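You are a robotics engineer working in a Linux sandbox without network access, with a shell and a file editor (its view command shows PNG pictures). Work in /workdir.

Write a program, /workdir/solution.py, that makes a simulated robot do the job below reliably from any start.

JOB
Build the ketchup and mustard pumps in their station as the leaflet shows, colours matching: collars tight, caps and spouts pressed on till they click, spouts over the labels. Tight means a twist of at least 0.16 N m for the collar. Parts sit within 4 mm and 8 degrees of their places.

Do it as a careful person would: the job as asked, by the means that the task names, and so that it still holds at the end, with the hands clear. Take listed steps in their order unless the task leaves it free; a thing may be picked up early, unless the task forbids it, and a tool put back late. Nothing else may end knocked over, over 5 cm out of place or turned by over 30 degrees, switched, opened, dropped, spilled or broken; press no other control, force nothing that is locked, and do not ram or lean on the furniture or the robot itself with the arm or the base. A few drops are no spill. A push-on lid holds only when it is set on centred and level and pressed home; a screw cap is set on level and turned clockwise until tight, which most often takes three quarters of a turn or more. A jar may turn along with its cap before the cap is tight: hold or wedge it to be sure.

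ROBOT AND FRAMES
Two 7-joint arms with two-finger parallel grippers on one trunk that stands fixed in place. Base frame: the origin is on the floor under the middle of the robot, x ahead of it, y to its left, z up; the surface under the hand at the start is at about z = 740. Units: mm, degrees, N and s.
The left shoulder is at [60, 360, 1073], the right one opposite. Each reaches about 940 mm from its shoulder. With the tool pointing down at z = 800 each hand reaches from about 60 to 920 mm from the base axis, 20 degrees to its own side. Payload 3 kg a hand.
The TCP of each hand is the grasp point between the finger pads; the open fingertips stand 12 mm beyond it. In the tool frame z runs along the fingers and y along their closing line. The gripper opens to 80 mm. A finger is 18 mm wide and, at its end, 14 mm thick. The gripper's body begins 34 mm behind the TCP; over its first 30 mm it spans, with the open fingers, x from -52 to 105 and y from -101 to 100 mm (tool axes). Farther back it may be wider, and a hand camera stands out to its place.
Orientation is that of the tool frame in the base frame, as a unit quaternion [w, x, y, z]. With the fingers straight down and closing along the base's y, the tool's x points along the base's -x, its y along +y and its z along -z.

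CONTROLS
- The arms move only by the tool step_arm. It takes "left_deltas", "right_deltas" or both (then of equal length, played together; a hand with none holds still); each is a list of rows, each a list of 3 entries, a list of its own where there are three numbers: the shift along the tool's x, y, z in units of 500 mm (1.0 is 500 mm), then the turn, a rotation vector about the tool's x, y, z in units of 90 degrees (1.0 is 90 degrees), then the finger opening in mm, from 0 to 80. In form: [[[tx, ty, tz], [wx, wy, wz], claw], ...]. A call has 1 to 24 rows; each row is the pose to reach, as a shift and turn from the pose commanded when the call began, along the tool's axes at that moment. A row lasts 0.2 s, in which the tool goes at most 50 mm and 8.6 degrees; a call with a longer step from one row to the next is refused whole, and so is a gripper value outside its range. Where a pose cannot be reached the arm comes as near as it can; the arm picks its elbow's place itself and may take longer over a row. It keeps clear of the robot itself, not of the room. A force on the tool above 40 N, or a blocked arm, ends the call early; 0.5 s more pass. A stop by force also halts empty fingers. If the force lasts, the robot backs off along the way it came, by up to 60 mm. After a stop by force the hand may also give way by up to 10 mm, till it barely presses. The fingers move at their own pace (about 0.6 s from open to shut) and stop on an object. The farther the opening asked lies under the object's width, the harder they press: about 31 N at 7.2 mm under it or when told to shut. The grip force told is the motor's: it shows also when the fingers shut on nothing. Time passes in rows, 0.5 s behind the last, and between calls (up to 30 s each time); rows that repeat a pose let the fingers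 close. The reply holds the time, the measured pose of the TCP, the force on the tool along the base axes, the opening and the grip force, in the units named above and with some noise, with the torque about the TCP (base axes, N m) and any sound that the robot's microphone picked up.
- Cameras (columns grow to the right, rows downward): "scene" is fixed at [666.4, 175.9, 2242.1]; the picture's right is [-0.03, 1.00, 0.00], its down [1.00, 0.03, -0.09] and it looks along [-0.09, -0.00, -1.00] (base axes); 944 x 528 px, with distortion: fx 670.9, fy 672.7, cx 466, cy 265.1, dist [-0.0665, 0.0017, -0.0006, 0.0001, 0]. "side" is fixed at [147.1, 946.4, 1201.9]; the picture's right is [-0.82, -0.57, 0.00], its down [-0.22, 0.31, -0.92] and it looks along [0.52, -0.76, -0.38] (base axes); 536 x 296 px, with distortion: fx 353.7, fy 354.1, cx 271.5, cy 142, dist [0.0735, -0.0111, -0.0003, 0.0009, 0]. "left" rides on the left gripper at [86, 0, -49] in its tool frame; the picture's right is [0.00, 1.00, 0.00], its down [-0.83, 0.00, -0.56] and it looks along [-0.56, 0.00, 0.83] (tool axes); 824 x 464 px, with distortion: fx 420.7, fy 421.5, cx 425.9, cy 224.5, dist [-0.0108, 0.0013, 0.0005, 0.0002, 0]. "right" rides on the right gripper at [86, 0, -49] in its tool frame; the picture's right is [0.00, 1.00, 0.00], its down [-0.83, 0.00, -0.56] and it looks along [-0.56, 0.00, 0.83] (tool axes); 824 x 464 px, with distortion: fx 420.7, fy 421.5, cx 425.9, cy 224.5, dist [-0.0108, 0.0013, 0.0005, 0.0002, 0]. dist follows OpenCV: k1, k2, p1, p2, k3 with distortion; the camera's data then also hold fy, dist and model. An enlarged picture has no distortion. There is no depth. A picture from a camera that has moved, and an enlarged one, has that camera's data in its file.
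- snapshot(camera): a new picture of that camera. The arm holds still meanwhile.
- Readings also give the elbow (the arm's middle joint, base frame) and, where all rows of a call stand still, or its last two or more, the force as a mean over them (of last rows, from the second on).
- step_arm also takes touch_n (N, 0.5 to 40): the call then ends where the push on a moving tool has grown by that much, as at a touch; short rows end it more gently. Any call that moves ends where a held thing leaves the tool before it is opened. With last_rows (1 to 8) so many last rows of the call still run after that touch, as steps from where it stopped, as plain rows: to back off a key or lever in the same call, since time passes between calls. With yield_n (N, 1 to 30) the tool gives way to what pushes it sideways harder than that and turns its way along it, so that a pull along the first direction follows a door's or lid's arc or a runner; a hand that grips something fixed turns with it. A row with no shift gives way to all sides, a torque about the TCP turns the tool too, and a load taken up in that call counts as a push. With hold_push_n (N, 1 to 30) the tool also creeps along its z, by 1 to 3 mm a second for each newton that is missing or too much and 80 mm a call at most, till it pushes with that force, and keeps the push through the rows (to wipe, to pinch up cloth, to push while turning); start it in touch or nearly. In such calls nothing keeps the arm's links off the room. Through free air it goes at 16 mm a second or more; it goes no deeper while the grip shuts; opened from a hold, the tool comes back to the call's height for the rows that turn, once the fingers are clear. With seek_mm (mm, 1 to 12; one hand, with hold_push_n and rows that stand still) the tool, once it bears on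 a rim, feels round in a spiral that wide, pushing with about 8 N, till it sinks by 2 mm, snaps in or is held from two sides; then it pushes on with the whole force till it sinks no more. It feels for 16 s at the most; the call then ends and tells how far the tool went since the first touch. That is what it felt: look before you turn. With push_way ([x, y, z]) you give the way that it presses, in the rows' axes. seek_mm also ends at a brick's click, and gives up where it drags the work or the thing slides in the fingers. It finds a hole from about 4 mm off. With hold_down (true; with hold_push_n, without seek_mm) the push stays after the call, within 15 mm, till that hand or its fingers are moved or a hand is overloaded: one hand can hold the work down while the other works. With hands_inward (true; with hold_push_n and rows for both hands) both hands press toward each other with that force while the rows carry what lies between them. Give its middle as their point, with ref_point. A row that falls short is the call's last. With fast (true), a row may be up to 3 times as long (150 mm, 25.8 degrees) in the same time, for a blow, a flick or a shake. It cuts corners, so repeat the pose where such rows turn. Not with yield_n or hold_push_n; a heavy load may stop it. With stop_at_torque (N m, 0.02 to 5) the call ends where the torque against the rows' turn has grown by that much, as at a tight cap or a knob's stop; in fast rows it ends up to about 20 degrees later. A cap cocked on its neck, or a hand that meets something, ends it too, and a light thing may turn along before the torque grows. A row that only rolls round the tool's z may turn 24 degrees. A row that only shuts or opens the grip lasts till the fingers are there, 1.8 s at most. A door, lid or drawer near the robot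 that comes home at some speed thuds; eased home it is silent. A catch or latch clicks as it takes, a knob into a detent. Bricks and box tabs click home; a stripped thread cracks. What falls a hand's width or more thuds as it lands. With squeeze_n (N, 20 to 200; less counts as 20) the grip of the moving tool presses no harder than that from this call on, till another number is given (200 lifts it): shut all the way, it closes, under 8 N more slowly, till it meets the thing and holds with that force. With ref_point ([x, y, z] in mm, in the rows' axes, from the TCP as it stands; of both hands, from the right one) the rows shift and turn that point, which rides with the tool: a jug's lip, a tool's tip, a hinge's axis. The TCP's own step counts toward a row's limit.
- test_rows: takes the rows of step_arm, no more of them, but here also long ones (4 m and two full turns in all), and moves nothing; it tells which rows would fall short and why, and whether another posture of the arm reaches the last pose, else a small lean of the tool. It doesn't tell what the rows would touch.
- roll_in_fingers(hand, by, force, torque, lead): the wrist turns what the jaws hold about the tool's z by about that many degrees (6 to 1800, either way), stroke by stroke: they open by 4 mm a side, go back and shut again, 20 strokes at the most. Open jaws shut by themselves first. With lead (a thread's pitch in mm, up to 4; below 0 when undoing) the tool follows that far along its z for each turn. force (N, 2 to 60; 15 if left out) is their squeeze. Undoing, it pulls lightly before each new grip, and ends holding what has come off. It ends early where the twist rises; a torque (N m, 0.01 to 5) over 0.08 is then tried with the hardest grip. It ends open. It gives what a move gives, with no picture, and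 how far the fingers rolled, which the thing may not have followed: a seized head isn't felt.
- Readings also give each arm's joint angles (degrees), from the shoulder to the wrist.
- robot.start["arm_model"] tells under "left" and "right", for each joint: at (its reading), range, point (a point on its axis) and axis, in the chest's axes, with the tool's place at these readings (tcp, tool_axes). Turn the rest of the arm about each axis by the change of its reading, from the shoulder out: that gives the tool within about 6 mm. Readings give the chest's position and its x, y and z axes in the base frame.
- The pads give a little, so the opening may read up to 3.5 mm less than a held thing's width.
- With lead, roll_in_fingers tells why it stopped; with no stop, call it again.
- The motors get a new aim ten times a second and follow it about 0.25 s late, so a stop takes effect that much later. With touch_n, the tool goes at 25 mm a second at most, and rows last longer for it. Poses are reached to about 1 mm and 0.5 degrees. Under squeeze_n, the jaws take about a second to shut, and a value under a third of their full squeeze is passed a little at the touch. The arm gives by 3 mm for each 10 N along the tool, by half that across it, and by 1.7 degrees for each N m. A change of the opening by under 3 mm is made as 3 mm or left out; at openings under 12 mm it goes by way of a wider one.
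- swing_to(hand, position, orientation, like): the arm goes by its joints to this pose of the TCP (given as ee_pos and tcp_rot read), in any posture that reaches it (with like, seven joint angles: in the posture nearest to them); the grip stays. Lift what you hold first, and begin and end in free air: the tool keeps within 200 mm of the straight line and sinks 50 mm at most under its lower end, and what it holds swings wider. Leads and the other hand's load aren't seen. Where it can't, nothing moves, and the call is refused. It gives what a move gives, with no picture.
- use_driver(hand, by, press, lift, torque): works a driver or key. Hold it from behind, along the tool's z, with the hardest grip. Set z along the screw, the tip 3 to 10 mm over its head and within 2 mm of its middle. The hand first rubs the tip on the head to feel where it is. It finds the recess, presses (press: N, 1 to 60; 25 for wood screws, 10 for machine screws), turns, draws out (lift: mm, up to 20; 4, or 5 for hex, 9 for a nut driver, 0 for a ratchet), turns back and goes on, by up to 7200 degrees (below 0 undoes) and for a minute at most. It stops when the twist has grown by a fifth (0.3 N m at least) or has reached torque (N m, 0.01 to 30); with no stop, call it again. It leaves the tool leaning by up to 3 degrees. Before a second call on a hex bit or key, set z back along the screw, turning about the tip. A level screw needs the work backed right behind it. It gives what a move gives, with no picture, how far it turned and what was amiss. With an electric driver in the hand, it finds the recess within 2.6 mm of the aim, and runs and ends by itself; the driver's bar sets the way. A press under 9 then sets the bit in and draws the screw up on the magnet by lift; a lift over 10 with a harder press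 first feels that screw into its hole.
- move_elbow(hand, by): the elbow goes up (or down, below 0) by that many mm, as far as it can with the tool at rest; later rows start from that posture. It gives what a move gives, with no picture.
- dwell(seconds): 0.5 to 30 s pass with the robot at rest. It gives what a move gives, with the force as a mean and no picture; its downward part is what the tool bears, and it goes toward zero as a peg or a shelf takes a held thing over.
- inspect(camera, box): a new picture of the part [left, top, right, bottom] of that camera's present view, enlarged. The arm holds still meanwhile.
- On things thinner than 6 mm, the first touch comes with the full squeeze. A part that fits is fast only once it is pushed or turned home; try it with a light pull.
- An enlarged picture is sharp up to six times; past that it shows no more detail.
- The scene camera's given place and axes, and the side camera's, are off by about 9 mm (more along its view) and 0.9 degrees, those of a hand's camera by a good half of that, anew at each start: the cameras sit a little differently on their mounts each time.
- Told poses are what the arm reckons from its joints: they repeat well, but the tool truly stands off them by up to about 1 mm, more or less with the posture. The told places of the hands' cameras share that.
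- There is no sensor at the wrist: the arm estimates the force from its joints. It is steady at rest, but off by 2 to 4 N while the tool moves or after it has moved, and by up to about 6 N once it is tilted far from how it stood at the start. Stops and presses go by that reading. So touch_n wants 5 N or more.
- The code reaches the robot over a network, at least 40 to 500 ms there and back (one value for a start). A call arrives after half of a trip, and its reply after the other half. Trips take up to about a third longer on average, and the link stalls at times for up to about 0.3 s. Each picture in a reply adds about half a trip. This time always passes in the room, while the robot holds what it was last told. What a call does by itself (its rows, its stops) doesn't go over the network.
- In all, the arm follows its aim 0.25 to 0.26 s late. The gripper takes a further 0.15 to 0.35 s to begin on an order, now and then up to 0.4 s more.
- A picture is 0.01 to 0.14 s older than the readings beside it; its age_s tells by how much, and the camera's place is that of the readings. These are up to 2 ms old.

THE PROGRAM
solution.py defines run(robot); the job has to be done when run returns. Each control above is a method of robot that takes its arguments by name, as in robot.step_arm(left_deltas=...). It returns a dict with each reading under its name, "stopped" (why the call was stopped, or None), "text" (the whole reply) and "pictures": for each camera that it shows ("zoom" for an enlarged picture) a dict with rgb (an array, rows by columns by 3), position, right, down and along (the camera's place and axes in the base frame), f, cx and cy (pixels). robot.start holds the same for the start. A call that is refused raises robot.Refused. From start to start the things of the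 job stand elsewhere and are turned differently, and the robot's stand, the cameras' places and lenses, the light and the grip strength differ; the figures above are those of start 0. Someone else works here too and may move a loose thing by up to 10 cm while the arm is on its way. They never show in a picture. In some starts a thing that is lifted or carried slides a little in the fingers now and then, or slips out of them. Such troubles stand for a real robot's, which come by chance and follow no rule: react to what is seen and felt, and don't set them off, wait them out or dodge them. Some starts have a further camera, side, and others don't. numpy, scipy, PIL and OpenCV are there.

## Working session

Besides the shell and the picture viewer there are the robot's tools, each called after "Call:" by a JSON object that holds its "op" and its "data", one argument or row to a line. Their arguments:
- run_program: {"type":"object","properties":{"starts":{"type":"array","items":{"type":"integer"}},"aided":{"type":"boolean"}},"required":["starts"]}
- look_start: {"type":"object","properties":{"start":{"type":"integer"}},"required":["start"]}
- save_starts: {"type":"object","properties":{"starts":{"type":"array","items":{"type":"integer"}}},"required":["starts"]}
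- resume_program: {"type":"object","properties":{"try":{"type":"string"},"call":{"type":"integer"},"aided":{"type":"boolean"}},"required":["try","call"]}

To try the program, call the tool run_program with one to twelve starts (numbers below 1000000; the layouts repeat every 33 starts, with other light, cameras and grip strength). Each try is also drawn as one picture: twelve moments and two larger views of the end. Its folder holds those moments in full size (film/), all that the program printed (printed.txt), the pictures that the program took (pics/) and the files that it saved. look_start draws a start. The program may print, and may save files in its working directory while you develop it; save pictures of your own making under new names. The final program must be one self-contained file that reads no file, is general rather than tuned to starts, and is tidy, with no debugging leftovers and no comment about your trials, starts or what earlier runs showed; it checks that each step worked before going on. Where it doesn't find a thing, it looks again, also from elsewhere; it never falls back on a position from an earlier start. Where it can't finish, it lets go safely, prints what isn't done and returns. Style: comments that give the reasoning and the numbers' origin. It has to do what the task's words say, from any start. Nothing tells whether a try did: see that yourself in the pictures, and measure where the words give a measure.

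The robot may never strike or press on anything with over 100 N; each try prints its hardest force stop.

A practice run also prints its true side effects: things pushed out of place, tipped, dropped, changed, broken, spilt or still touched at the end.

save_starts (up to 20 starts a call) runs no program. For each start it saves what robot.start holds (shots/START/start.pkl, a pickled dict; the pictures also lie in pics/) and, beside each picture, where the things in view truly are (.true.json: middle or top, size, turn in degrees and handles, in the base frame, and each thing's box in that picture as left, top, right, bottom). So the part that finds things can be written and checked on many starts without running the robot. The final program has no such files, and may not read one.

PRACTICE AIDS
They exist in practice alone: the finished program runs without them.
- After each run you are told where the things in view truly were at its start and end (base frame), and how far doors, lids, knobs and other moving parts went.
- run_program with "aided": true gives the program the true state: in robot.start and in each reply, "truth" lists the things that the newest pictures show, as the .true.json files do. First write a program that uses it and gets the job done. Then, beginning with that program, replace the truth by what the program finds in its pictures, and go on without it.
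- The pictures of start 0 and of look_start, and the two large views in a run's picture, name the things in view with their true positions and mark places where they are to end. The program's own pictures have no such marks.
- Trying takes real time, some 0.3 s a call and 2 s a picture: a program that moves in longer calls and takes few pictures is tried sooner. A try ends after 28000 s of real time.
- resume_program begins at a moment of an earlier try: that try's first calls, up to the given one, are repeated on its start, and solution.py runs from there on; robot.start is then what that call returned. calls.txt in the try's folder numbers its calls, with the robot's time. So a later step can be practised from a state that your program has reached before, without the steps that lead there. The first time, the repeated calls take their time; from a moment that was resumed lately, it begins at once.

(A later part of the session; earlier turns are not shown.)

Call:
{"op": "run_program", "data": {
  "starts": [33,36,38,39,43,45,47,49,50,64],
  "aided": true
}}

```text
start 33: the program ran to its end; ended at 1347 s after 696 calls; force stops 0; side effects: none; picture: runs/036_start33/film.png
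truly, at the start (base frame, mm): sauce station middle [737.0, 134.0, 787.0], turned 97.0 degrees; pump body middle [720.0, 495.0, 807.0], turned -90.0 degrees; valve ball middle [622.0, 297.0, 747.0], turned 29.0 degrees; valve ball middle [593.0, 219.0, 747.0], turned -143.0 degrees; spring middle [820.0, 312.0, 775.0], turned 97.0 degrees; plunger middle [558.0, 292.0, 777.0], turned -62.0 degrees; pump body middle [720.0, -195.0, 807.0], turned -90.0 degrees; valve ball middle [491.0, -133.0, 747.0], turned -25.0 degrees; valve ball middle [684.0, -33.0, 755.0], turned 113.0 degrees; spring middle [705.0, -292.0, 775.0], turned -152.0 degrees; plunger middle [493.0, 214.0, 777.0], turned 24.0 degrees; collar middle [458.0, 468.0, 749.0], turned -54.0 degrees; plunger cap middle [490.0, 544.0, 755.0], turned -1.0 degrees; spout middle [559.0, 495.0, 760.0], turned -74.0 degrees; collar middle [463.0, -73.0, 749.0], turned 79.0 degrees; plunger cap middle [823.0, -101.0, 751.0], turned 60.0 degrees
truly, at the end (base frame, mm): sauce station middle [736.0, 134.0, 787.0], turned 97.0 degrees; pump body middle [745.0, 69.0, 806.0], turned 97.0 degrees; valve ball middle [729.0, 67.0, 763.0], turned 78.0 degrees; valve ball middle [779.0, 73.0, 847.0], turned -132.0 degrees; spring middle [728.0, 67.0, 796.0], turned 107.0 degrees; plunger middle [729.0, 67.0, 869.0], turned -57.0 degrees; pump body middle [729.0, 199.0, 806.0], turned 97.0 degrees; plunger middle [713.0, 197.0, 869.0], turned 21.0 degrees; collar middle [729.0, 67.0, 853.0], turned -50.0 degrees; plunger cap middle [729.0, 67.0, 906.0], turned -14.0 degrees; spout middle [804.0, 76.0, 870.0], turned 97.0 degrees; collar middle [713.0, 197.0, 853.0], turned 92.0 degrees; plunger cap middle [713.0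, 197.0, 906.0], turned 43.0 degrees; spout middle [788.0, 206.0, 870.0], turned 96.0 degrees
yellow pump's cap: the yellow cap has to be taken anew
red pump's spout: the red spout has to be taken anew
Both pumps are built.

start 36: the program ran to its end; ended at 1346 s after 671 calls; force stops 0; side effects: none; picture: runs/036_start36/film.png
truly, at the start (base frame, mm): sauce station middle [656.0, 104.0, 787.0], turned -89.0 degrees; pump body middle [798.0, 464.0, 807.0], turned -95.0 degrees; valve ball middle [855.0, 209.0, 747.0], turned -27.0 degrees; valve ball middle [527.0, 202.0, 747.0], turned -9.0 degrees; spring middle [874.0, 17.0, 775.0], turned 112.0 degrees; plunger middle [770.0, 162.0, 777.0], turned -110.0 degrees; pump body middle [784.0, -288.0, 807.0], turned -91.0 degrees; valve ball middle [752.0, -84.0, 747.0], turned -106.0 degrees; valve ball middle [563.0, -56.0, 747.0], turned -9.0 degrees; spring middle [757.0, 243.0, 775.0], turned -45.0 degrees; plunger middle [807.0, 33.0, 777.0], turned -97.0 degrees; collar middle [525.0, 251.0, 749.0], turned -174.0 degrees; plunger cap middle [594.0, 389.0, 759.0], turned -149.0 degrees; spout middle [707.0, 529.0, 754.0], turned -137.0 degrees; collar middle [807.0, -47.0, 749.0], turned 141.0 degrees; plunger cap middle [634.0, -106.0, 756.0], turned -16.0 degrees
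truly, at the end (base frame, mm): sauce station middle [657.0, 103.0, 787.0], turned -89.0 degrees; pump body middle [656.0, 169.0, 806.0], turned -89.0 degrees; valve ball middle [672.0, 169.0, 763.0], turned 148.0 degrees; valve ball middle [622.0, 167.0, 847.0], turned -150.0 degrees; spring middle [675.0, 35.0, 796.0], turned 129.0 degrees; pump body middle [659.0, 36.0, 806.0], turned -89.0 degrees; valve ball middle [625.0, 36.0, 847.0], turned -161.0 degrees; spring middle [674.0, 169.0, 796.0], turned -35.0 degrees; plunger middle [675.0, 36.0, 869.0], turned 61.0 degrees; collar middle [672.0, 169.0, 853.0], turned -25.0 degrees; plunger cap middle [672.0, 169.0, 906.0], turned -146.0 degrees; spout middle [597.0, 167.0, 870.0], turned -89.0 degrees; collar middle [675.0, 37.0, 853.0], turned -121.0 degrees; plunger cap middle [675.0, 36.0, 906.0], turned -90.0 degrees; spout middle [599.0, 35.0, 870.0], turned -88.0 degrees
red pump's cap: the red cap isn't where it was
red pump's spout: the red spout has to be taken anew
Both pumps are built.

start 38: the program ran to its end; ended at 1245 s after 648 calls; force stops 0; side effects: none; picture: runs/036_start38/film.png
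truly, at the start (base frame, mm): sauce station middle [626.0, -9.0, 787.0], turned 176.0 degrees; pump body middle [748.0, 344.0, 807.0], turned -84.0 degrees; valve ball middle [505.0, 94.0, 747.0], turned -9.0 degrees; valve ball middle [537.0, 99.0, 747.0], turned 89.0 degrees; spring middle [747.0, 251.0, 783.0], turned -112.0 degrees; plunger middle [809.0, 117.0, 749.0], turned -2.0 degrees; pump body middle [550.0, -318.0, 785.0], turned 22.0 degrees; valve ball middle [571.0, -183.0, 747.0], turned 49.0 degrees; valve ball middle [643.0, -508.0, 747.0], turned 167.0 degrees; spring middle [759.0, -275.0, 783.0], turned 111.0 degrees; plunger middle [732.0, -424.0, 785.0], turned 145.0 degrees; collar middle [573.0, 243.0, 757.0], turned 146.0 degrees; plunger cap middle [612.0, 411.0, 756.0], turned 113.0 degrees; spout middle [558.0, 330.0, 760.0], turned -118.0 degrees; collar middle [827.0, -419.0, 749.0], turned 75.0 degrees; plunger cap middle [491.0, -387.0, 759.0], turned -59.0 degrees
truly, at the end (base frame, mm): sauce station middle [626.0, -9.0, 787.0], turned 176.0 degrees; pump body middle [692.0, -15.0, 806.0], turned 176.0 degrees; valve ball middle [695.0, 19.0, 847.0], turned 5.0 degrees; valve ball middle [691.0, -31.0, 763.0], turned -25.0 degrees; spring middle [692.0, -32.0, 796.0], turned -31.0 degrees; plunger middle [691.0, -31.0, 869.0], turned 130.0 degrees; pump body middle [561.0, -5.0, 806.0], turned 176.0 degrees; valve ball middle [564.0, 29.0, 847.0], turned 95.0 degrees; spring middle [561.0, -22.0, 796.0], turned 89.0 degrees; plunger middle [559.0, -21.0, 869.0], turned 68.0 degrees; collar middle [691.0, -31.0, 853.0], turned 86.0 degrees; plunger cap middle [691.0, -31.0, 906.0], turned 178.0 degrees; spout middle [697.0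, 44.0, 870.0], turned 176.0 degrees; collar middle [560.0, -21.0, 853.0], turned 80.0 degrees; plunger cap middle [559.0, -21.0, 906.0], turned -65.0 degrees; spout middle [566.0, 54.0, 870.0], turned 174.0 degrees
Both pumps are built.

start 39: the program ran to its end; ended at 1476 s after 705 calls; force stops 0; side effects: none; picture: runs/036_start39/film.png
truly, at the start (base frame, mm): sauce station middle [668.0, 136.0, 787.0], turned -91.0 degrees; pump body middle [682.0, 499.0, 807.0], turned -91.0 degrees; valve ball middle [706.0, 641.0, 747.0], turned -81.0 degrees; valve ball middle [649.0, 577.0, 747.0], turned -92.0 degrees; spring middle [537.0, 159.0, 775.0], turned 80.0 degrees; plunger middle [574.0, 465.0, 785.0], turned -147.0 degrees; pump body middle [720.0, -195.0, 807.0], turned -90.0 degrees; valve ball middle [467.0, -222.0, 747.0], turned -169.0 degrees; valve ball middle [544.0, 2.0, 747.0], turned 146.0 degrees; spring middle [809.0, 69.0, 775.0], turned -53.0 degrees; plunger middle [527.0, -167.0, 785.0], turned -145.0 degrees; collar middle [816.0, 305.0, 749.0], turned 4.0 degrees; plunger cap middle [564.0, 340.0, 759.0], turned 152.0 degrees; spout middle [526.0, 551.0, 760.0], turned 150.0 degrees; collar middle [505.0, -290.0, 749.0], turned -26.0 degrees; plunger cap middle [810.0, 9.0, 751.0], turned -55.0 degrees
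truly, at the end (base frame, mm): sauce station middle [669.0, 136.0, 787.0], turned -91.0 degrees; pump body middle [671.0, 201.0, 806.0], turned -91.0 degrees; valve ball middle [687.0, 201.0, 763.0], turned -7.0 degrees; valve ball middle [634.0, 70.0, 847.0], turned 32.0 degrees; spring middle [688.0, 200.0, 796.0], turned 76.0 degrees; plunger middle [688.0, 200.0, 869.0], turned -172.0 degrees; pump body middle [668.0, 69.0, 806.0], turned -91.0 degrees; plunger middle [684.0, 69.0, 869.0], turned -105.0 degrees; collar middle [687.0, 201.0, 853.0], turned 9.0 degrees; plunger cap middle [688.0, 200.0, 906.0], turned -171.0 degrees; spout middle [612.0, 202.0, 870.0], turned -91.0 degrees; collar middle [684.0, 69.0, 853.0], turned -46.0 degrees; plunger cap middle [684.0, 69.0, 906.0], turned 85.0 degrees; spout middle [609.0, 71.0, 870.0], turned -91.0 degrees
yellow pump's body: the yellow body slipped out of the right hand
yellow pump's spout: the yellow spout slipped out of the right hand
Both pumps are built.

start 43: the program ran to its end; ended at 1288 s after 715 calls; force stops 0; side effects: none; picture: runs/036_start43/film.png
truly, at the start (base frame, mm): sauce station middle [644.0, 65.0, 787.0], turned -179.0 degrees; pump body middle [767.0, 476.0, 807.0], turned -85.0 degrees; valve ball middle [512.0, 271.0, 747.0], turned -39.0 degrees; valve ball middle [808.0, 252.0, 747.0], turned 83.0 degrees; spring middle [880.0, 399.0, 751.0], turned -86.0 degrees; plunger middle [677.0, 537.0, 785.0], turned -35.0 degrees; pump body middle [741.0, -297.0, 807.0], turned -98.0 degrees; valve ball middle [558.0, -309.0, 755.0], turned 167.0 degrees; valve ball middle [647.0, 165.0, 747.0], turned -107.0 degrees; spring middle [858.0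, -226.0, 751.0], turned 81.0 degrees; plunger middle [733.0, -56.0, 777.0], turned 118.0 degrees; collar middle [655.0, 341.0, 757.0], turned 31.0 degrees; plunger cap middle [580.0, 216.0, 751.0], turned 49.0 degrees; spout middle [582.0, 492.0, 760.0], turned -2.0 degrees; collar middle [464.0, -6.0, 749.0], turned 32.0 degrees; plunger cap middle [611.0, -96.0, 756.0], turned 96.0 degrees
truly, at the end (base frame, mm): sauce station middle [645.0, 65.0, 787.0], turned -179.0 degrees; pump body middle [711.0, 66.0, 806.0], turned -179.0 degrees; valve ball middle [712.0, 50.0, 763.0], turned -64.0 degrees; valve ball middle [710.0, 100.0, 847.0], turned 166.0 degrees; plunger middle [712.0, 50.0, 869.0], turned -37.0 degrees; pump body middle [579.0, 62.0, 806.0], turned -179.0 degrees; valve ball middle [579.0, 97.0, 847.0], turned 24.0 degrees; spring middle [581.0, 46.0, 796.0], turned 83.0 degrees; plunger middle [580.0, 47.0, 869.0], turned 27.0 degrees; collar middle [712.0, 50.0, 853.0], turned 21.0 degrees; plunger cap middle [712.0, 50.0, 906.0], turned 106.0 degrees; spout middle [710.0, 126.0, 870.0], turned -179.0 degrees; collar middle [579.0, 46.0, 853.0], turned 139.0 degrees; plunger cap middle [580.0, 47.0, 906.0], turned 27.0 degrees; spout middle [578.0, 122.0, 870.0], turned -179.0 degrees
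yellow pump's spring: the steel spring slipped out of the right hand
yellow pump's spring: the steel spring isn't where it was
Both pumps are built.

start 45: the program ran to its end; ended at 1343 s after 643 calls; force stops 0; side effects: none; picture: runs/036_start45/film.png
truly, at the start (base frame, mm): sauce station middle [703.0, -10.0, 787.0], turned -86.0 degrees; pump body middle [674.0, 515.0, 783.0], turned 141.0 degrees; valve ball middle [555.0, 71.0, 747.0], turned -14.0 degrees; valve ball middle [782.0, 269.0, 755.0], turned 81.0 degrees; spring middle [817.0, -4.0, 775.0], turned -113.0 degrees; plunger middle [595.0, 248.0, 785.0], turned -23.0 degrees; pump body middle [720.0, -345.0, 807.0], turned -90.0 degrees; valve ball middle [656.0, -228.0, 755.0], turned 93.0 degrees; valve ball middle [478.0, 5.0, 747.0], turned 87.0 degrees; spring middle [453.0, -328.0, 751.0], turned 88.0 degrees; plunger middle [624.0, -441.0, 777.0], turned 15.0 degrees; collar middle [770.0, 439.0, 754.0], turned 169.0 degrees; plunger cap middle [551.0, -7.0, 751.0], turned -174.0 degrees; spout middle [470.0, 297.0, 752.0], turned -170.0 degrees; collar middle [605.0, -285.0, 757.0], turned -90.0 degrees; plunger cap middle [487.0, -452.0, 751.0], turned -94.0 degrees
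truly, at the end (base frame, mm): sauce station middle [703.0, -10.0, 787.0], turned -86.0 degrees; pump body middle [700.0, 57.0, 806.0], turned -86.0 degrees; spring middle [716.0, 59.0, 796.0], turned -5.0 degrees; plunger middle [716.0, 58.0, 869.0], turned -26.0 degrees; pump body middle [708.0, -75.0, 806.0], turned -86.0 degrees; spring middle [724.0, -74.0, 796.0], turned -170.0 degrees; plunger middle [725.0, -73.0, 869.0], turned 20.0 degrees; collar middle [716.0, 58.0, 853.0], turned 99.0 degrees; plunger cap middle [716.0, 58.0, 906.0], turned -171.0 degrees; spout middle [640.0, 54.0, 870.0], turned -87.0 degrees; collar middle [724.0, -74.0, 853.0], turned -119.0 degrees; plunger cap middle [725.0, -73.0, 906.0], turned -92.0 degrees; spout middle [649.0, -78.0, 870.0], turned -87.0 degrees
Both pumps are built.

start 47: the program ran to its end; ended at 1586 s after 743 calls; force stops 0; side effects: none; picture: runs/036_start47/film.png
truly, at the start (base frame, mm): sauce station middle [705.0, 176.0, 787.0], turned 173.0 degrees; pump body middle [567.0, 331.0, 781.0], turned 37.0 degrees; valve ball middle [589.0, 38.0, 747.0], turned -57.0 degrees; valve ball middle [522.0, 293.0, 747.0], turned -116.0 degrees; spring middle [873.0, 167.0, 775.0], turned -100.0 degrees; plunger middle [750.0, 47.0, 777.0], turned 0.0 degrees; pump body middle [775.0, -284.0, 807.0], turned -98.0 degrees; valve ball middle [523.0, -279.0, 747.0], turned -163.0 degrees; valve ball middle [674.0, -111.0, 755.0], turned -145.0 degrees; spring middle [519.0, -217.0, 775.0], turned 80.0 degrees; plunger middle [649.0, 28.0, 777.0], turned -111.0 degrees; collar middle [521.0, 179.0, 749.0], turned 29.0 degrees; plunger cap middle [783.0, 294.0, 759.0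], turned 143.0 degrees; spout middle [630.0, 508.0, 760.0], turned 153.0 degrees; collar middle [744.0, -31.0, 749.0], turned -160.0 degrees; plunger cap middle [678.0, -164.0, 759.0], turned -81.0 degrees
truly, at the end (base frame, mm): sauce station middle [705.0, 176.0, 787.0], turned 173.0 degrees; pump body middle [772.0, 168.0, 806.0], turned 173.0 degrees; valve ball middle [770.0, 152.0, 763.0], turned -3.0 degrees; valve ball middle [645.0, 216.0, 847.0], turned 55.0 degrees; plunger middle [770.0, 152.0, 869.0], turned -84.0 degrees; pump body middle [641.0, 183.0, 806.0], turned 173.0 degrees; spring middle [638.0, 166.0, 796.0], turned 79.0 degrees; plunger middle [639.0, 167.0, 869.0], turned -169.0 degrees; collar middle [770.0, 152.0, 853.0], turned -111.0 degrees; plunger cap middle [770.0, 152.0, 906.0], turned -85.0 degrees; spout middle [779.0, 227.0, 870.0], turned 174.0 degrees; collar middle [639.0, 167.0, 853.0], turned -172.0 degrees; plunger cap middle [639.0, 167.0, 906.0], turned -28.0 degrees; spout middle [649.0, 242.0, 870.0], turned 172.0 degrees
red pump's barrel ball: the steel ball isn't where it was
red pump's spout: the red spout has to be taken anew
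Both pumps are built.

start 49: the program ran to its end; ended at 1272 s after 644 calls; force stops 0; side effects: none; picture: runs/036_start49/film.png
truly, at the start (base frame, mm): sauce station middle [643.0, -3.0, 787.0], turned -80.0 degrees; pump body middle [735.0, 336.0, 807.0], turned -90.0 degrees; valve ball middle [484.0, 432.0, 747.0], turned -51.0 degrees; valve ball middle [461.0, 214.0, 747.0], turned -15.0 degrees; spring middle [759.0, 69.0, 775.0], turned 156.0 degrees; plunger middle [443.0, 286.0, 746.0], turned -87.0 degrees; pump body middle [747.0, -333.0, 807.0], turned -90.0 degrees; valve ball middle [557.0, -299.0, 755.0], turned 3.0 degrees; valve ball middle [504.0, 55.0, 747.0], turned 162.0 degrees; spring middle [688.0, -248.0, 783.0], turned -29.0 degrees; plunger middle [609.0, -175.0, 785.0], turned 5.0 degrees; collar middle [619.0, 201.0, 757.0], turned 87.0 degrees; plunger cap middle [486.0, 358.0, 751.0], turned -55.0 degrees; spout middle [587.0, 360.0, 760.0], turned -123.0 degrees; collar middle [474.0, -316.0, 749.0], turned -34.0 degrees; plunger cap middle [601.0, -453.0, 751.0], turned 55.0 degrees
truly, at the end (base frame, mm): sauce station middle [643.0, -2.0, 787.0], turned -80.0 degrees; pump body middle [633.0, 63.0, 806.0], turned -80.0 degrees; valve ball middle [649.0, 65.0, 763.0], turned 111.0 degrees; valve ball middle [599.0, 57.0, 847.0], turned -153.0 degrees; spring middle [649.0, 66.0, 796.0], turned 126.0 degrees; plunger middle [648.0, 65.0, 869.0], turned 160.0 degrees; pump body middle [655.0, -66.0, 806.0], turned -80.0 degrees; spring middle [669.0, -64.0, 796.0], turned -135.0 degrees; plunger middle [671.0, -64.0, 869.0], turned -52.0 degrees; collar middle [649.0, 65.0, 853.0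], turned 142.0 degrees; plunger cap middle [648.0, 65.0, 906.0], turned -53.0 degrees; spout middle [574.0, 52.0, 870.0], turned -80.0 degrees; collar middle [671.0, -64.0, 853.0], turned -34.0 degrees; plunger cap middle [671.0, -64.0, 906.0], turned 49.0 degrees; spout middle [596.0, -77.0, 870.0], turned -80.0 degrees
Both pumps are built.

start 50: the program ran to its end; ended at 692 s after 595 calls; force stops 0; side effects: none; picture: runs/036_start50/film.png
truly, at the start (base frame, mm): sauce station middle [658.0, 159.0, 787.0], turned -79.0 degrees; pump body middle [603.0, 663.0, 784.0], turned -74.0 degrees; valve ball middle [537.0, 178.0, 747.0], turned 119.0 degrees; valve ball middle [591.0, 562.0, 755.0], turned -4.0 degrees; spring middle [724.0, 569.0, 783.0], turned 141.0 degrees; plunger middle [554.0, 389.0, 785.0], turned -48.0 degrees; pump body middle [595.0, -192.0, 791.0], turned -56.0 degrees; valve ball middle [583.0, -326.0, 747.0], turned -153.0 degrees; valve ball middle [576.0, -282.0, 747.0], turned 19.0 degrees; spring middle [532.0, 65.0, 775.0], turned -115.0 degrees; plunger middle [836.0, 144.0, 777.0], turned 91.0 degrees; collar middle [500.0, 235.0, 749.0], turned -102.0 degrees; plunger cap middle [487.0, 345.0, 751.0], turned -169.0 degrees; spout middle [473.0, 435.0, 752.0], turned -112.0 degrees; collar middle [505.0, -272.0, 753.0], turned 10.0 degrees; plunger cap middle [592.0, -26.0, 759.0], turned -119.0 degrees
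truly, at the end (base frame, mm): sauce station middle [658.0, 159.0, 787.0], turned -79.0 degrees; pump body middle [645.0, 225.0, 806.0], turned -79.0 degrees; valve ball middle [537.0, 178.0, 747.0], turned 119.0 degrees; valve ball middle [591.0, 562.0, 755.0], turned -4.0 degrees; spring middle [724.0, 569.0, 783.0], turned 141.0 degrees; plunger middle [554.0, 389.0, 785.0], turned -48.0 degrees; pump body middle [595.0, -192.0, 791.0], turned -56.0 degrees; valve ball middle [583.0, -326.0, 747.0], turned -153.0 degrees; valve ball middle [576.0, -282.0, 747.0], turned 19.0 degrees; spring middle [532.0, 65.0, 775.0], turned -115.0 degrees; plunger middle [836.0, 144.0, 777.0], turned 91.0 degrees; collar middle [500.0, 235.0, 749.0], turned -102.0 degrees; plunger cap middle [487.0, 345.0, 751.0], turned -169.0 degrees; spout middle [473.0, 435.0, 752.0], turned -112.0 degrees; collar middle [505.0, -272.0, 753.0], turned 10.0 degrees; plunger cap middle [592.0, -26.0, 759.0], turned -119.0 degrees
yellow pump's body: the left arm finds no way
yellow pump's body: the left arm finds no way
yellow pump's body: the left arm finds no way
yellow pump's body: the left arm finds no way
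yellow pump's body: the left arm finds no way
yellow pump's body: the left arm finds no way
yellow pump's body: the left arm finds no way
yellow pump's body: the left arm finds no way
yellow pump's body: the left arm finds no way
yellow pump's body: the left arm finds no way
Not done: yellow pump's body, red pump's barrel ball, yellow pump's barrel ball, red pump's spring, yellow pump's spring, red pump's plunger, yellow pump's plunger, red pump's collar, yellow pump's collar, red pump's cap, yellow pump's cap, red pump's outlet ball, yellow pump's outlet ball, red pump's spout, yellow pump's spout

start 64: the program ran to its end; ended at 1397 s after 714 calls; force stops 1, the hardest at 40 N; side effects: none; picture: runs/036_start64/film.png
truly, at the start (base frame, mm): sauce station middle [650.0, 111.0, 787.0], turned -99.0 degrees; pump body middle [834.0, 503.0, 777.0], turned -143.0 degrees; valve ball middle [619.0, 462.0, 755.0], turned -73.0 degrees; valve ball middle [637.0, 267.0, 747.0], turned 151.0 degrees; spring middle [470.0, 345.0, 775.0], turned 174.0 degrees; plunger middle [834.0, 279.0, 777.0], turned -36.0 degrees; pump body middle [796.0, -274.0, 780.0], turned -60.0 degrees; valve ball middle [753.0, -137.0, 755.0], turned 82.0 degrees; valve ball middle [808.0, -107.0, 747.0], turned -99.0 degrees; spring middle [816.0, 87.0, 775.0], turned 175.0 degrees; plunger middle [766.0, 35.0, 777.0], turned -87.0 degrees; collar middle [777.0, 153.0, 749.0], turned -102.0 degrees; plunger cap middle [488.0, 218.0, 751.0], turned 167.0 degrees; spout middle [601.0, 572.0, 752.0], turned -145.0 degrees; collar middle [775.0, -56.0, 749.0], turned -25.0 degrees; plunger cap middle [523.0, -32.0, 751.0], turned 37.0 degrees
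truly, at the end (base frame, mm): sauce station middle [650.0, 111.0, 787.0], turned -99.0 degrees; pump body middle [661.0, 177.0, 806.0], turned -99.0 degrees; valve ball middle [677.0, 175.0, 763.0], turned 6.0 degrees; spring middle [678.0, 175.0, 796.0], turned 179.0 degrees; plunger middle [678.0, 175.0, 869.0], turned -22.0 degrees; pump body middle [641.0, 47.0, 806.0], turned -99.0 degrees; spring middle [657.0, 45.0, 796.0], turned -120.0 degrees; plunger middle [657.0, 45.0, 869.0], turned 123.0 degrees; collar middle [677.0, 175.0, 853.0], turned 104.0 degrees; plunger cap middle [678.0, 175.0, 906.0], turned 31.0 degrees; spout middle [603.0, 187.0, 870.0], turned -99.0 degrees; collar middle [657.0, 44.0, 853.0], turned -42.0 degrees; plunger cap middle [657.0, 45.0, 906.0], turned 51.0 degrees; spout middle [582.0, 55.0, 870.0], turned -97.0 degrees
red pump's body: the left hand got no hold of the steel ball
yellow pump's collar: the yellow collar isn't where it was
yellow pump's spout: the right arm met something
Both pumps are built.
```

```bash
cd /workdir; ls; wc -l src/*
```

```text
__pycache__
build.py
calib_t.py
chk_hand.py
dev.py
ed.py
exp.py
exp2.py
kin.py
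meas.py
mods.py
mont.py
pics
rect.py
rp.py
runs
sf2.py
shapefit.py
shots
show.py
solution.py
src
start0
sv.py
t1.py
t_cal.py
t_find.py
t_plan.py
t_views.py
t_world.py
tf.sh
tl.py
tmp
   118 src/a_geometry.py
   124 src/b_kinematics.py
   126 src/c_solids.py
    81 src/d_shapes.py
   127 src/e_views.py
   162 src/f_fitting.py
   204 src/g_finding.py
    72 src/h_calibration.py
   248 src/i_arm.py
   213 src/j_cell.py
    42 src/j_steps.py
   313 src/k_planning.py
   245 src/l_handling.py
    81 src/m_screwing.py
   129 src/m_tidying.py
    61 src/n_job.py
  2346 total
```

```bash
cd /workdir; cat src/i_arm.py
```

```text
# ----------------------------------------------------------------------------------------------
# An arm: its readings, its moves, and the room that it needs.
# ----------------------------------------------------------------------------------------------

# Swings begin and end with the TCP this high. They may sink by 50 mm, a held part hangs up to 95 mm
# lower, and a finished pump stands 180 mm above the table.
CRUISE = TABLE + 300
# A hand comes in along its fingers from this far: on a thing at rest, and on one in the other hand.
NEAR, FAR = 55, 130
# The fingers open this much wider than a part to take it, and to let it go; they are all but shut to push it.
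TAKING, LETTING, PUSHING = 9, 7, 3
# The force reading is up to 4 N off in motion; the station slides at about 14 N from the side.
TOUCH = 8
# The links lie within this distance of their middle line, the wrist with 10 mm to spare. They are given more
# room than that, as the robot doesn't keep the elbow quite where it is planned.
LINK, LINK_ROOM = 60, 8
HAND_SKIN = HAND.skin(7)


class Setback(Exception):
    """Something went wrong that a new look and a new try may mend."""


class Refusal(Setback):
    """The robot didn't make a move, or not all of it."""


@lru_cache(None)
def finger_skin(opening):
    return fingers(opening).skin(3.5)


def clearance(solid, T, opening, thinnings=(14, 1)):
    """The room between the solid and a hand at T, up to 6 mm. The hand's body is known 2 mm less well than its fingers."""
    for thinning in thinnings:
        room = min(solid.distances(apply(T, finger_skin(opening)[::thinning]), 6).min(),
                   solid.distances(apply(T, HAND_SKIN[::thinning]), 8).min() - 2)
        if room < -2:
            break
    return room


def finger_room(solid, T, opening):
    return solid.distances(apply(T, finger_skin(opening))).min()


def rows_through(*way):
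    """Poses on straight lines from the first of these through the others, well within a row's limits."""
    return [T for A, B in pairwise(way) for T in between(A, B, 40, 7.5)]


class Arm:
    def __init__(self, cell, side):
        self.cell, self.side, self.chain = cell, side, Chain(cell.robot.start, side)
        self.outward = 1 if side == "left" else -1
        self.rest = leaning([340, 400 * self.outward, CRUISE + 80], 0, 0)
        self.camera, self.offsets, self.opening = CAMERA, np.zeros(7), 80

    def reading(self, name):
        return np.array(self.cell.reading[f"{self.side}_{name}"])

    @property
    def told(self):
        return pose(Rotation.from_quat(np.roll(self.reading("tcp_rot"), -1)).as_matrix(), self.reading("ee_pos"))

    @property
    def tool(self):
        return self.chain.drift(self.posture, self.offsets) @ self.told

    @property
    def posture(self):
        return np.radians(self.reading("joint angles"))

    @property
    def gap(self):
        return float(self.reading("finger_gap"))

    @property
    def load(self):
        return next((part for part in self.cell.parts if part.holder is self), None)

    @property
    def other(self):
        return next(arm for arm in self.cell.arms if arm is not self)

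    def hand(self):
        return (HAND + fingers(self.gap)).at(self.tool)

    def solid(self):
        """The hand and the arm from the elbow on as a pipe."""
        spine = self.chain.spine(self.posture)
        return self.hand() + Solid(*pipe(spine[[0, 1, 2, 4, 6, 7, 8]], LINK + 5), *pipe(apply(self.tool, [-290 * Z, -150 * Z]), LINK - 5))

    def has_room(self, q, solid, margin):
        """Whether hand, load, wrist and elbow keep that far from the solid in this posture."""
        skin = [HAND_SKIN[::5], finger_skin(self.opening)[::5]] + ([apply(self.load.place, self.load.kind.skin)] if self.load else [])
        return (solid.distances(apply(self.chain.forward(q)[0], np.vstack(skin)), margin).min() >= margin
                and solid.distances(self.chain.spine(q), margin + LINK).min() >= margin + LINK)

    def link_room(self, postures, solid):
        """The room between the links and the solid in each posture, up to 30 mm."""
        spines = self.chain.spine(postures)
        return solid.far_distances(spines.reshape(-1, 3), LINK + 30).reshape(spines.shape[:2]).min(1) - LINK

    def posture_costs(self, postures, solid, least):
        room = self.link_room(postures, solid)
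        return np.where(room > least, self.chain.strain(postures) / 2 + 2 * (1 - room / 30) ** 2, np.inf)

    def postures(self, T, solid, least=LINK_ROOM):
        """Up to three different postures for T, the best first."""
        options, chosen = self.chain.postures(T), []
        costs = self.posture_costs(options, solid, least) if len(options) else []
        for k in np.argsort(costs)[:40]:
            if len(chosen) < 3 and costs[k] < np.inf and all(np.abs(options[k] - q).max() > 0.3 for q in chosen):
                chosen.append(options[k])
        return chosen

    def reach(self, ways, solid, least=LINK_ROOM):
        """For ways of poses that start alike: the cost of following them all from one posture, and the posture
        in which the first way then ends. An easy posture costs nothing."""
        best = np.inf, None
        for q in self.postures(ways[0][0], solid, least) if self.chain.overreach(np.concatenate(ways)).max() < 0 else []:
            if best[0] > 0.5 and all(paths := [self.chain.follow(q, way) for way in ways]):
                cost = max(0, self.posture_costs(np.vstack([q, *paths]), solid, least).max() - 0.4)
                best = (cost, paths[0][-1]) if cost < best[0] else best
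        return best

    def call(self, control, **arguments):
        """Calls a control and keeps its readings; a lost load or a bump is a setback."""
        try:
            reply = self.cell.reading = getattr(self.cell.robot, control)(**arguments)
        except self.cell.robot.Refused as refusal:
            raise Refusal(f"the robot refused a move: {refusal}") from refusal
        stopped = reply["stopped"] or ""
        self.cell.sounds += " ".join(re.findall(r"heard:.*", reply["text"]))
        log(self.side, control, self.tool[:3, 3], "F", self.reading("force"), "M", self.reading("ft_torque") * 100, "gap", self.gap, stopped, *re.findall(r"(?m)^(?!left_|right_|chest|time|stopped|left joints|right joints).+", reply["text"]))
        for arm in self.cell.arms:
            # A held thing reads up to 3.5 mm under its width.
            part = arm.load
            if part and (arm.gap < part.grip.width - 5 or arm is self and "left the tool" in stopped):
                part.lose()
                raise Setback(f"the {part} slipped out of the {arm.side} hand")
        if ("limit" in stopped or "block" in stopped) and "touch_n" not in arguments:
            raise Setback(f"the {self.side} arm met something")
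        return stopped

    def play(self, poses, start=None, **options):
        """Goes through the poses, a row each. Rows count from the commanded pose, which is taken to be the tool's
        unless it is given. Gives the reason if the arm was stopped on the way."""
        stopped = ""
        for k in range(0, len(poses), 24):
            steps = [inverse(poses[k - 1] if k else self.tool if start is None else start) @ T for T in poses[k:k + 24]]
            rows = [[(D[:3, 3] / 500).tolist(), (rotation_vector(D) / (np.pi / 2)).tolist(), float(self.opening)] for D in steps]
            stopped = stopped or self.call("step_arm", **{f"{self.side}_deltas": rows}, **options)
        return stopped

    def move(self, *way):
        """Rows count from the commanded pose, which a press leaves deeper than the tool: a second call makes up for that."""
        self.play(rows_through(self.tool, *way))
        if apart(self.tool, way[-1])[0] > 6:
            self.play(rows_through(self.tool, way[-1]))
        if apart(self.tool, way[-1])[0] > 15:
            raise Refusal(f"the {self.side} arm fell short")

    def feel_way(self, T):
        """Goes towards T till it touches something. After a soft touch it tries once more, as the force reading wavers."""
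        for _ in range(2):
            start = self.tool
            stopped = self.play(rows_through(self.tool, T), touch_n=TOUCH)
            if "as was asked" not in stopped or min(apart(self.tool, T)[0], apart(self.tool, start)[0]) < 1.5 or np.linalg.norm(self.reading("force")) > TOUCH:
                break

    def set_fingers(self, opening):
        self.opening = opening
        self.play([self.tool])

    def press(self, newtons, **options):
        """Pushes straight down with this force for two seconds."""
        self.play([self.tool] * 10, hold_push_n=newtons, push_way=(-self.tool[2, :3]).tolist(), **options)

    def let_go(self, distance=NEAR):
        """Opens the fingers if they are shut, and draws them back."""
        if self.opening == 0:
            self.set_fingers(min(80, self.gap + LETTING + 1.5))
        self.move(back(self.tool, distance))

    def way_out(self, *way):
        """The way, continued straight up past the pumps and on to the height for swings. There it is drawn in if the
        arm would stretch: the wrist lies 210 mm behind the TCP, and is at ease within 700 mm of the shoulder."""
        inward = (self.chain.points[0] - back(way[-1], 210)[:3, 3]) * [1, 1, 0]
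        pull = max(0, np.linalg.norm(inward) - 700) * unit(inward)
        return [*way, raised(way[-1], CRUISE - 70), shift(pull) @ raised(way[-1], CRUISE)]

    def rise(self):
        if self.tool[2, 3] < CRUISE - 30:
            self.move(*self.way_out(self.tool)[1:])

    def descend(self, T):
        self.move(raised(T, CRUISE - 70), T)

    def park(self):
        if apart(self.tool, self.rest)[0] > 30:
            self.swing(self.rest, beside_other=True)

    def routes(self, ends):
        """Ways through joint space to one of these postures: first straight, then by a stop at which each joint has
        done its own share of the way, and which strays ever farther."""
        chance = np.random.default_rng(int(self.cell.reading["time"]))
        yield from ([end] for end in ends)
        for stray, end in zip(np.linspace(0, 0.8, 400), cycle(ends)):
            stop = self.posture + chance.random(7) * (end - self.posture) + chance.normal(0, stray, 7)
            if self.chain.room(stop) > 10 and stop[3] > np.radians(45):
                yield [stop, end]

    def is_free(self, route, solid):
        """Whether the route is clear of the solid, and keeps to the bounds within which the robot swings."""
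        legs = [np.linspace(a, b, 13) for a, b in zip([self.posture, *route], route)]
        for leg in legs:
            path = self.chain.forward(leg)[0][:, :3, 3]
            aside = np.linalg.norm(path[:, None] - np.linspace(path[0], path[-1], 25), axis=2).min(1)
            if aside.max() > 195 or path[:, 2].min() < path[[0, -1], 2].min() - 48:
                return False
        return all(self.has_room(q, solid, 15) for q in np.vstack([leg[1:] for leg in legs])[:-1])

    def swing(self, T, like=None, beside_other=False):
        """Through free air to T. The other arm makes room unless it is meant to be near."""
        # With a joint at its end the arm may not get all the way up; the route is checked from wherever it is.
        with suppress(Refusal):
            self.rise()
        line = np.linspace(self.tool[:3, 3], T[:3, 3], 8)
        if not beside_other and self.other.solid().distances(np.vstack([line, line + 200 * Z]), 260).min() < 260:
            self.other.park()
        solid = self.cell.solid(self.load) + self.other.solid()
        routes = self.routes(([] if like is None else [like]) + self.postures(T, solid))
        # The robot refuses a way on which it would meet itself.
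        for route in islice((route for route in routes if self.is_free(route, solid)), 25):
            with suppress(Refusal):
                for aim, q in zip([*self.chain.forward(np.array(route))[0][:-1], T], route):
                    self.call("swing_to", hand=self.side, position=aim[:3, 3].tolist(), like=np.degrees(q).tolist(),
                              orientation=np.roll(Rotation.from_matrix(aim[:3, :3]).as_quat(), 1).tolist())
                return
        raise Setback(f"the {self.side} arm finds no way")

    def look(self):
        """A picture of this hand's camera, once the arm is at rest: it follows its aim late."""
        self.call("dwell", seconds=0.5)
        picture = self.cell.robot.snapshot(camera=self.side)["pictures"][self.side]
        return View(picture, self, fingers(self.gap).at(self.tool) + self.other.solid())
```

```bash
cd /workdir; ls runs | tail -12; cat tmp/lg.sh; grep -n "no way" runs/036_start50/printed.txt | head -3; N=$(grep -n "no way" runs/036_start50/printed.txt | head -1 | cut -d: -f1); sed -n "$((N-25)),$((N+12))p" runs/036_start50/printed.txt | cut -c1-220
```

```text
034_start24
035_start31
036_start33
036_start36
036_start38
036_start39
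036_start43
036_start45
036_start47
036_start49
036_start50
036_start64
#!/bin/bash
# lg.sh run start from to [all]
awk -v a=$3 -v b=$4 '{n=substr($1,2)+0; if($1 ~ /^\[/) cur=n; if(cur>=a && cur<=b) print}' runs/$1_start$2/log.txt | if [ -z "$5" ]; then grep -vE "(swing_to|dwell|step_arm|turned)"; else grep -v dwell | sed -E 's/; the commanded pose[^;]*//; s/stopped in row/STOP/; s/the force on the tool changed by as much as was asked/touch/; s/step_arm //'; fi | cut -c1-${W:-200}
1:yellow pump's body: the left arm finds no way
2:yellow pump's body: the left arm finds no way
3:yellow pump's body: the left arm finds no waysed: invalid option -- '2'
Usage: sed [OPTION]... {script-only-if-no-other-script} [input-file]...

  -n, --quiet, --silent
                 suppress automatic printing of pattern space
      --debug
                 annotate program execution
  -e script, --expression=script
                 add the script to the commands to be executed
  -f script-file, --file=script-file
                 add the contents of script-file to the commands to be executed
  --follow-symlinks
                 follow symlinks when processing in place
  -i[SUFFIX], --in-place[=SUFFIX]
                 edit files in place (makes backup if SUFFIX supplied)
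  -l N, --line-length=N
                 specify the desired line-wrap length for the 'l' command
  --posix
                 disable all GNU extensions.
  -E, -r, --regexp-extended
                 use extended regular expressions in the script
                 (for portability use POSIX -E).
  -s, --separate
                 consider files as separate rather than as a single,
                 continuous long stream.
      --sandbox
                 operate in sandbox mode (disable e/r/w commands).
  -u, --unbuffered
                 load minimal amounts of data from the input files and flush
                 the output buffers more often
  -z, --null-data
                 separate lines by NUL characters
      --help     display this help and exit
      --version  output version information and exit

If no -e, --expression, -f, or --file option is given, then the first
non-option argument is taken as the sed script to interpret.  All
remaining arguments are names of input files; if no input files are
specified, then the standard input is read.

GNU sed home page: <https://www.gnu.org/software/sed/>.
General help using GNU software: <https://www.gnu.org/gethelp/>.
```

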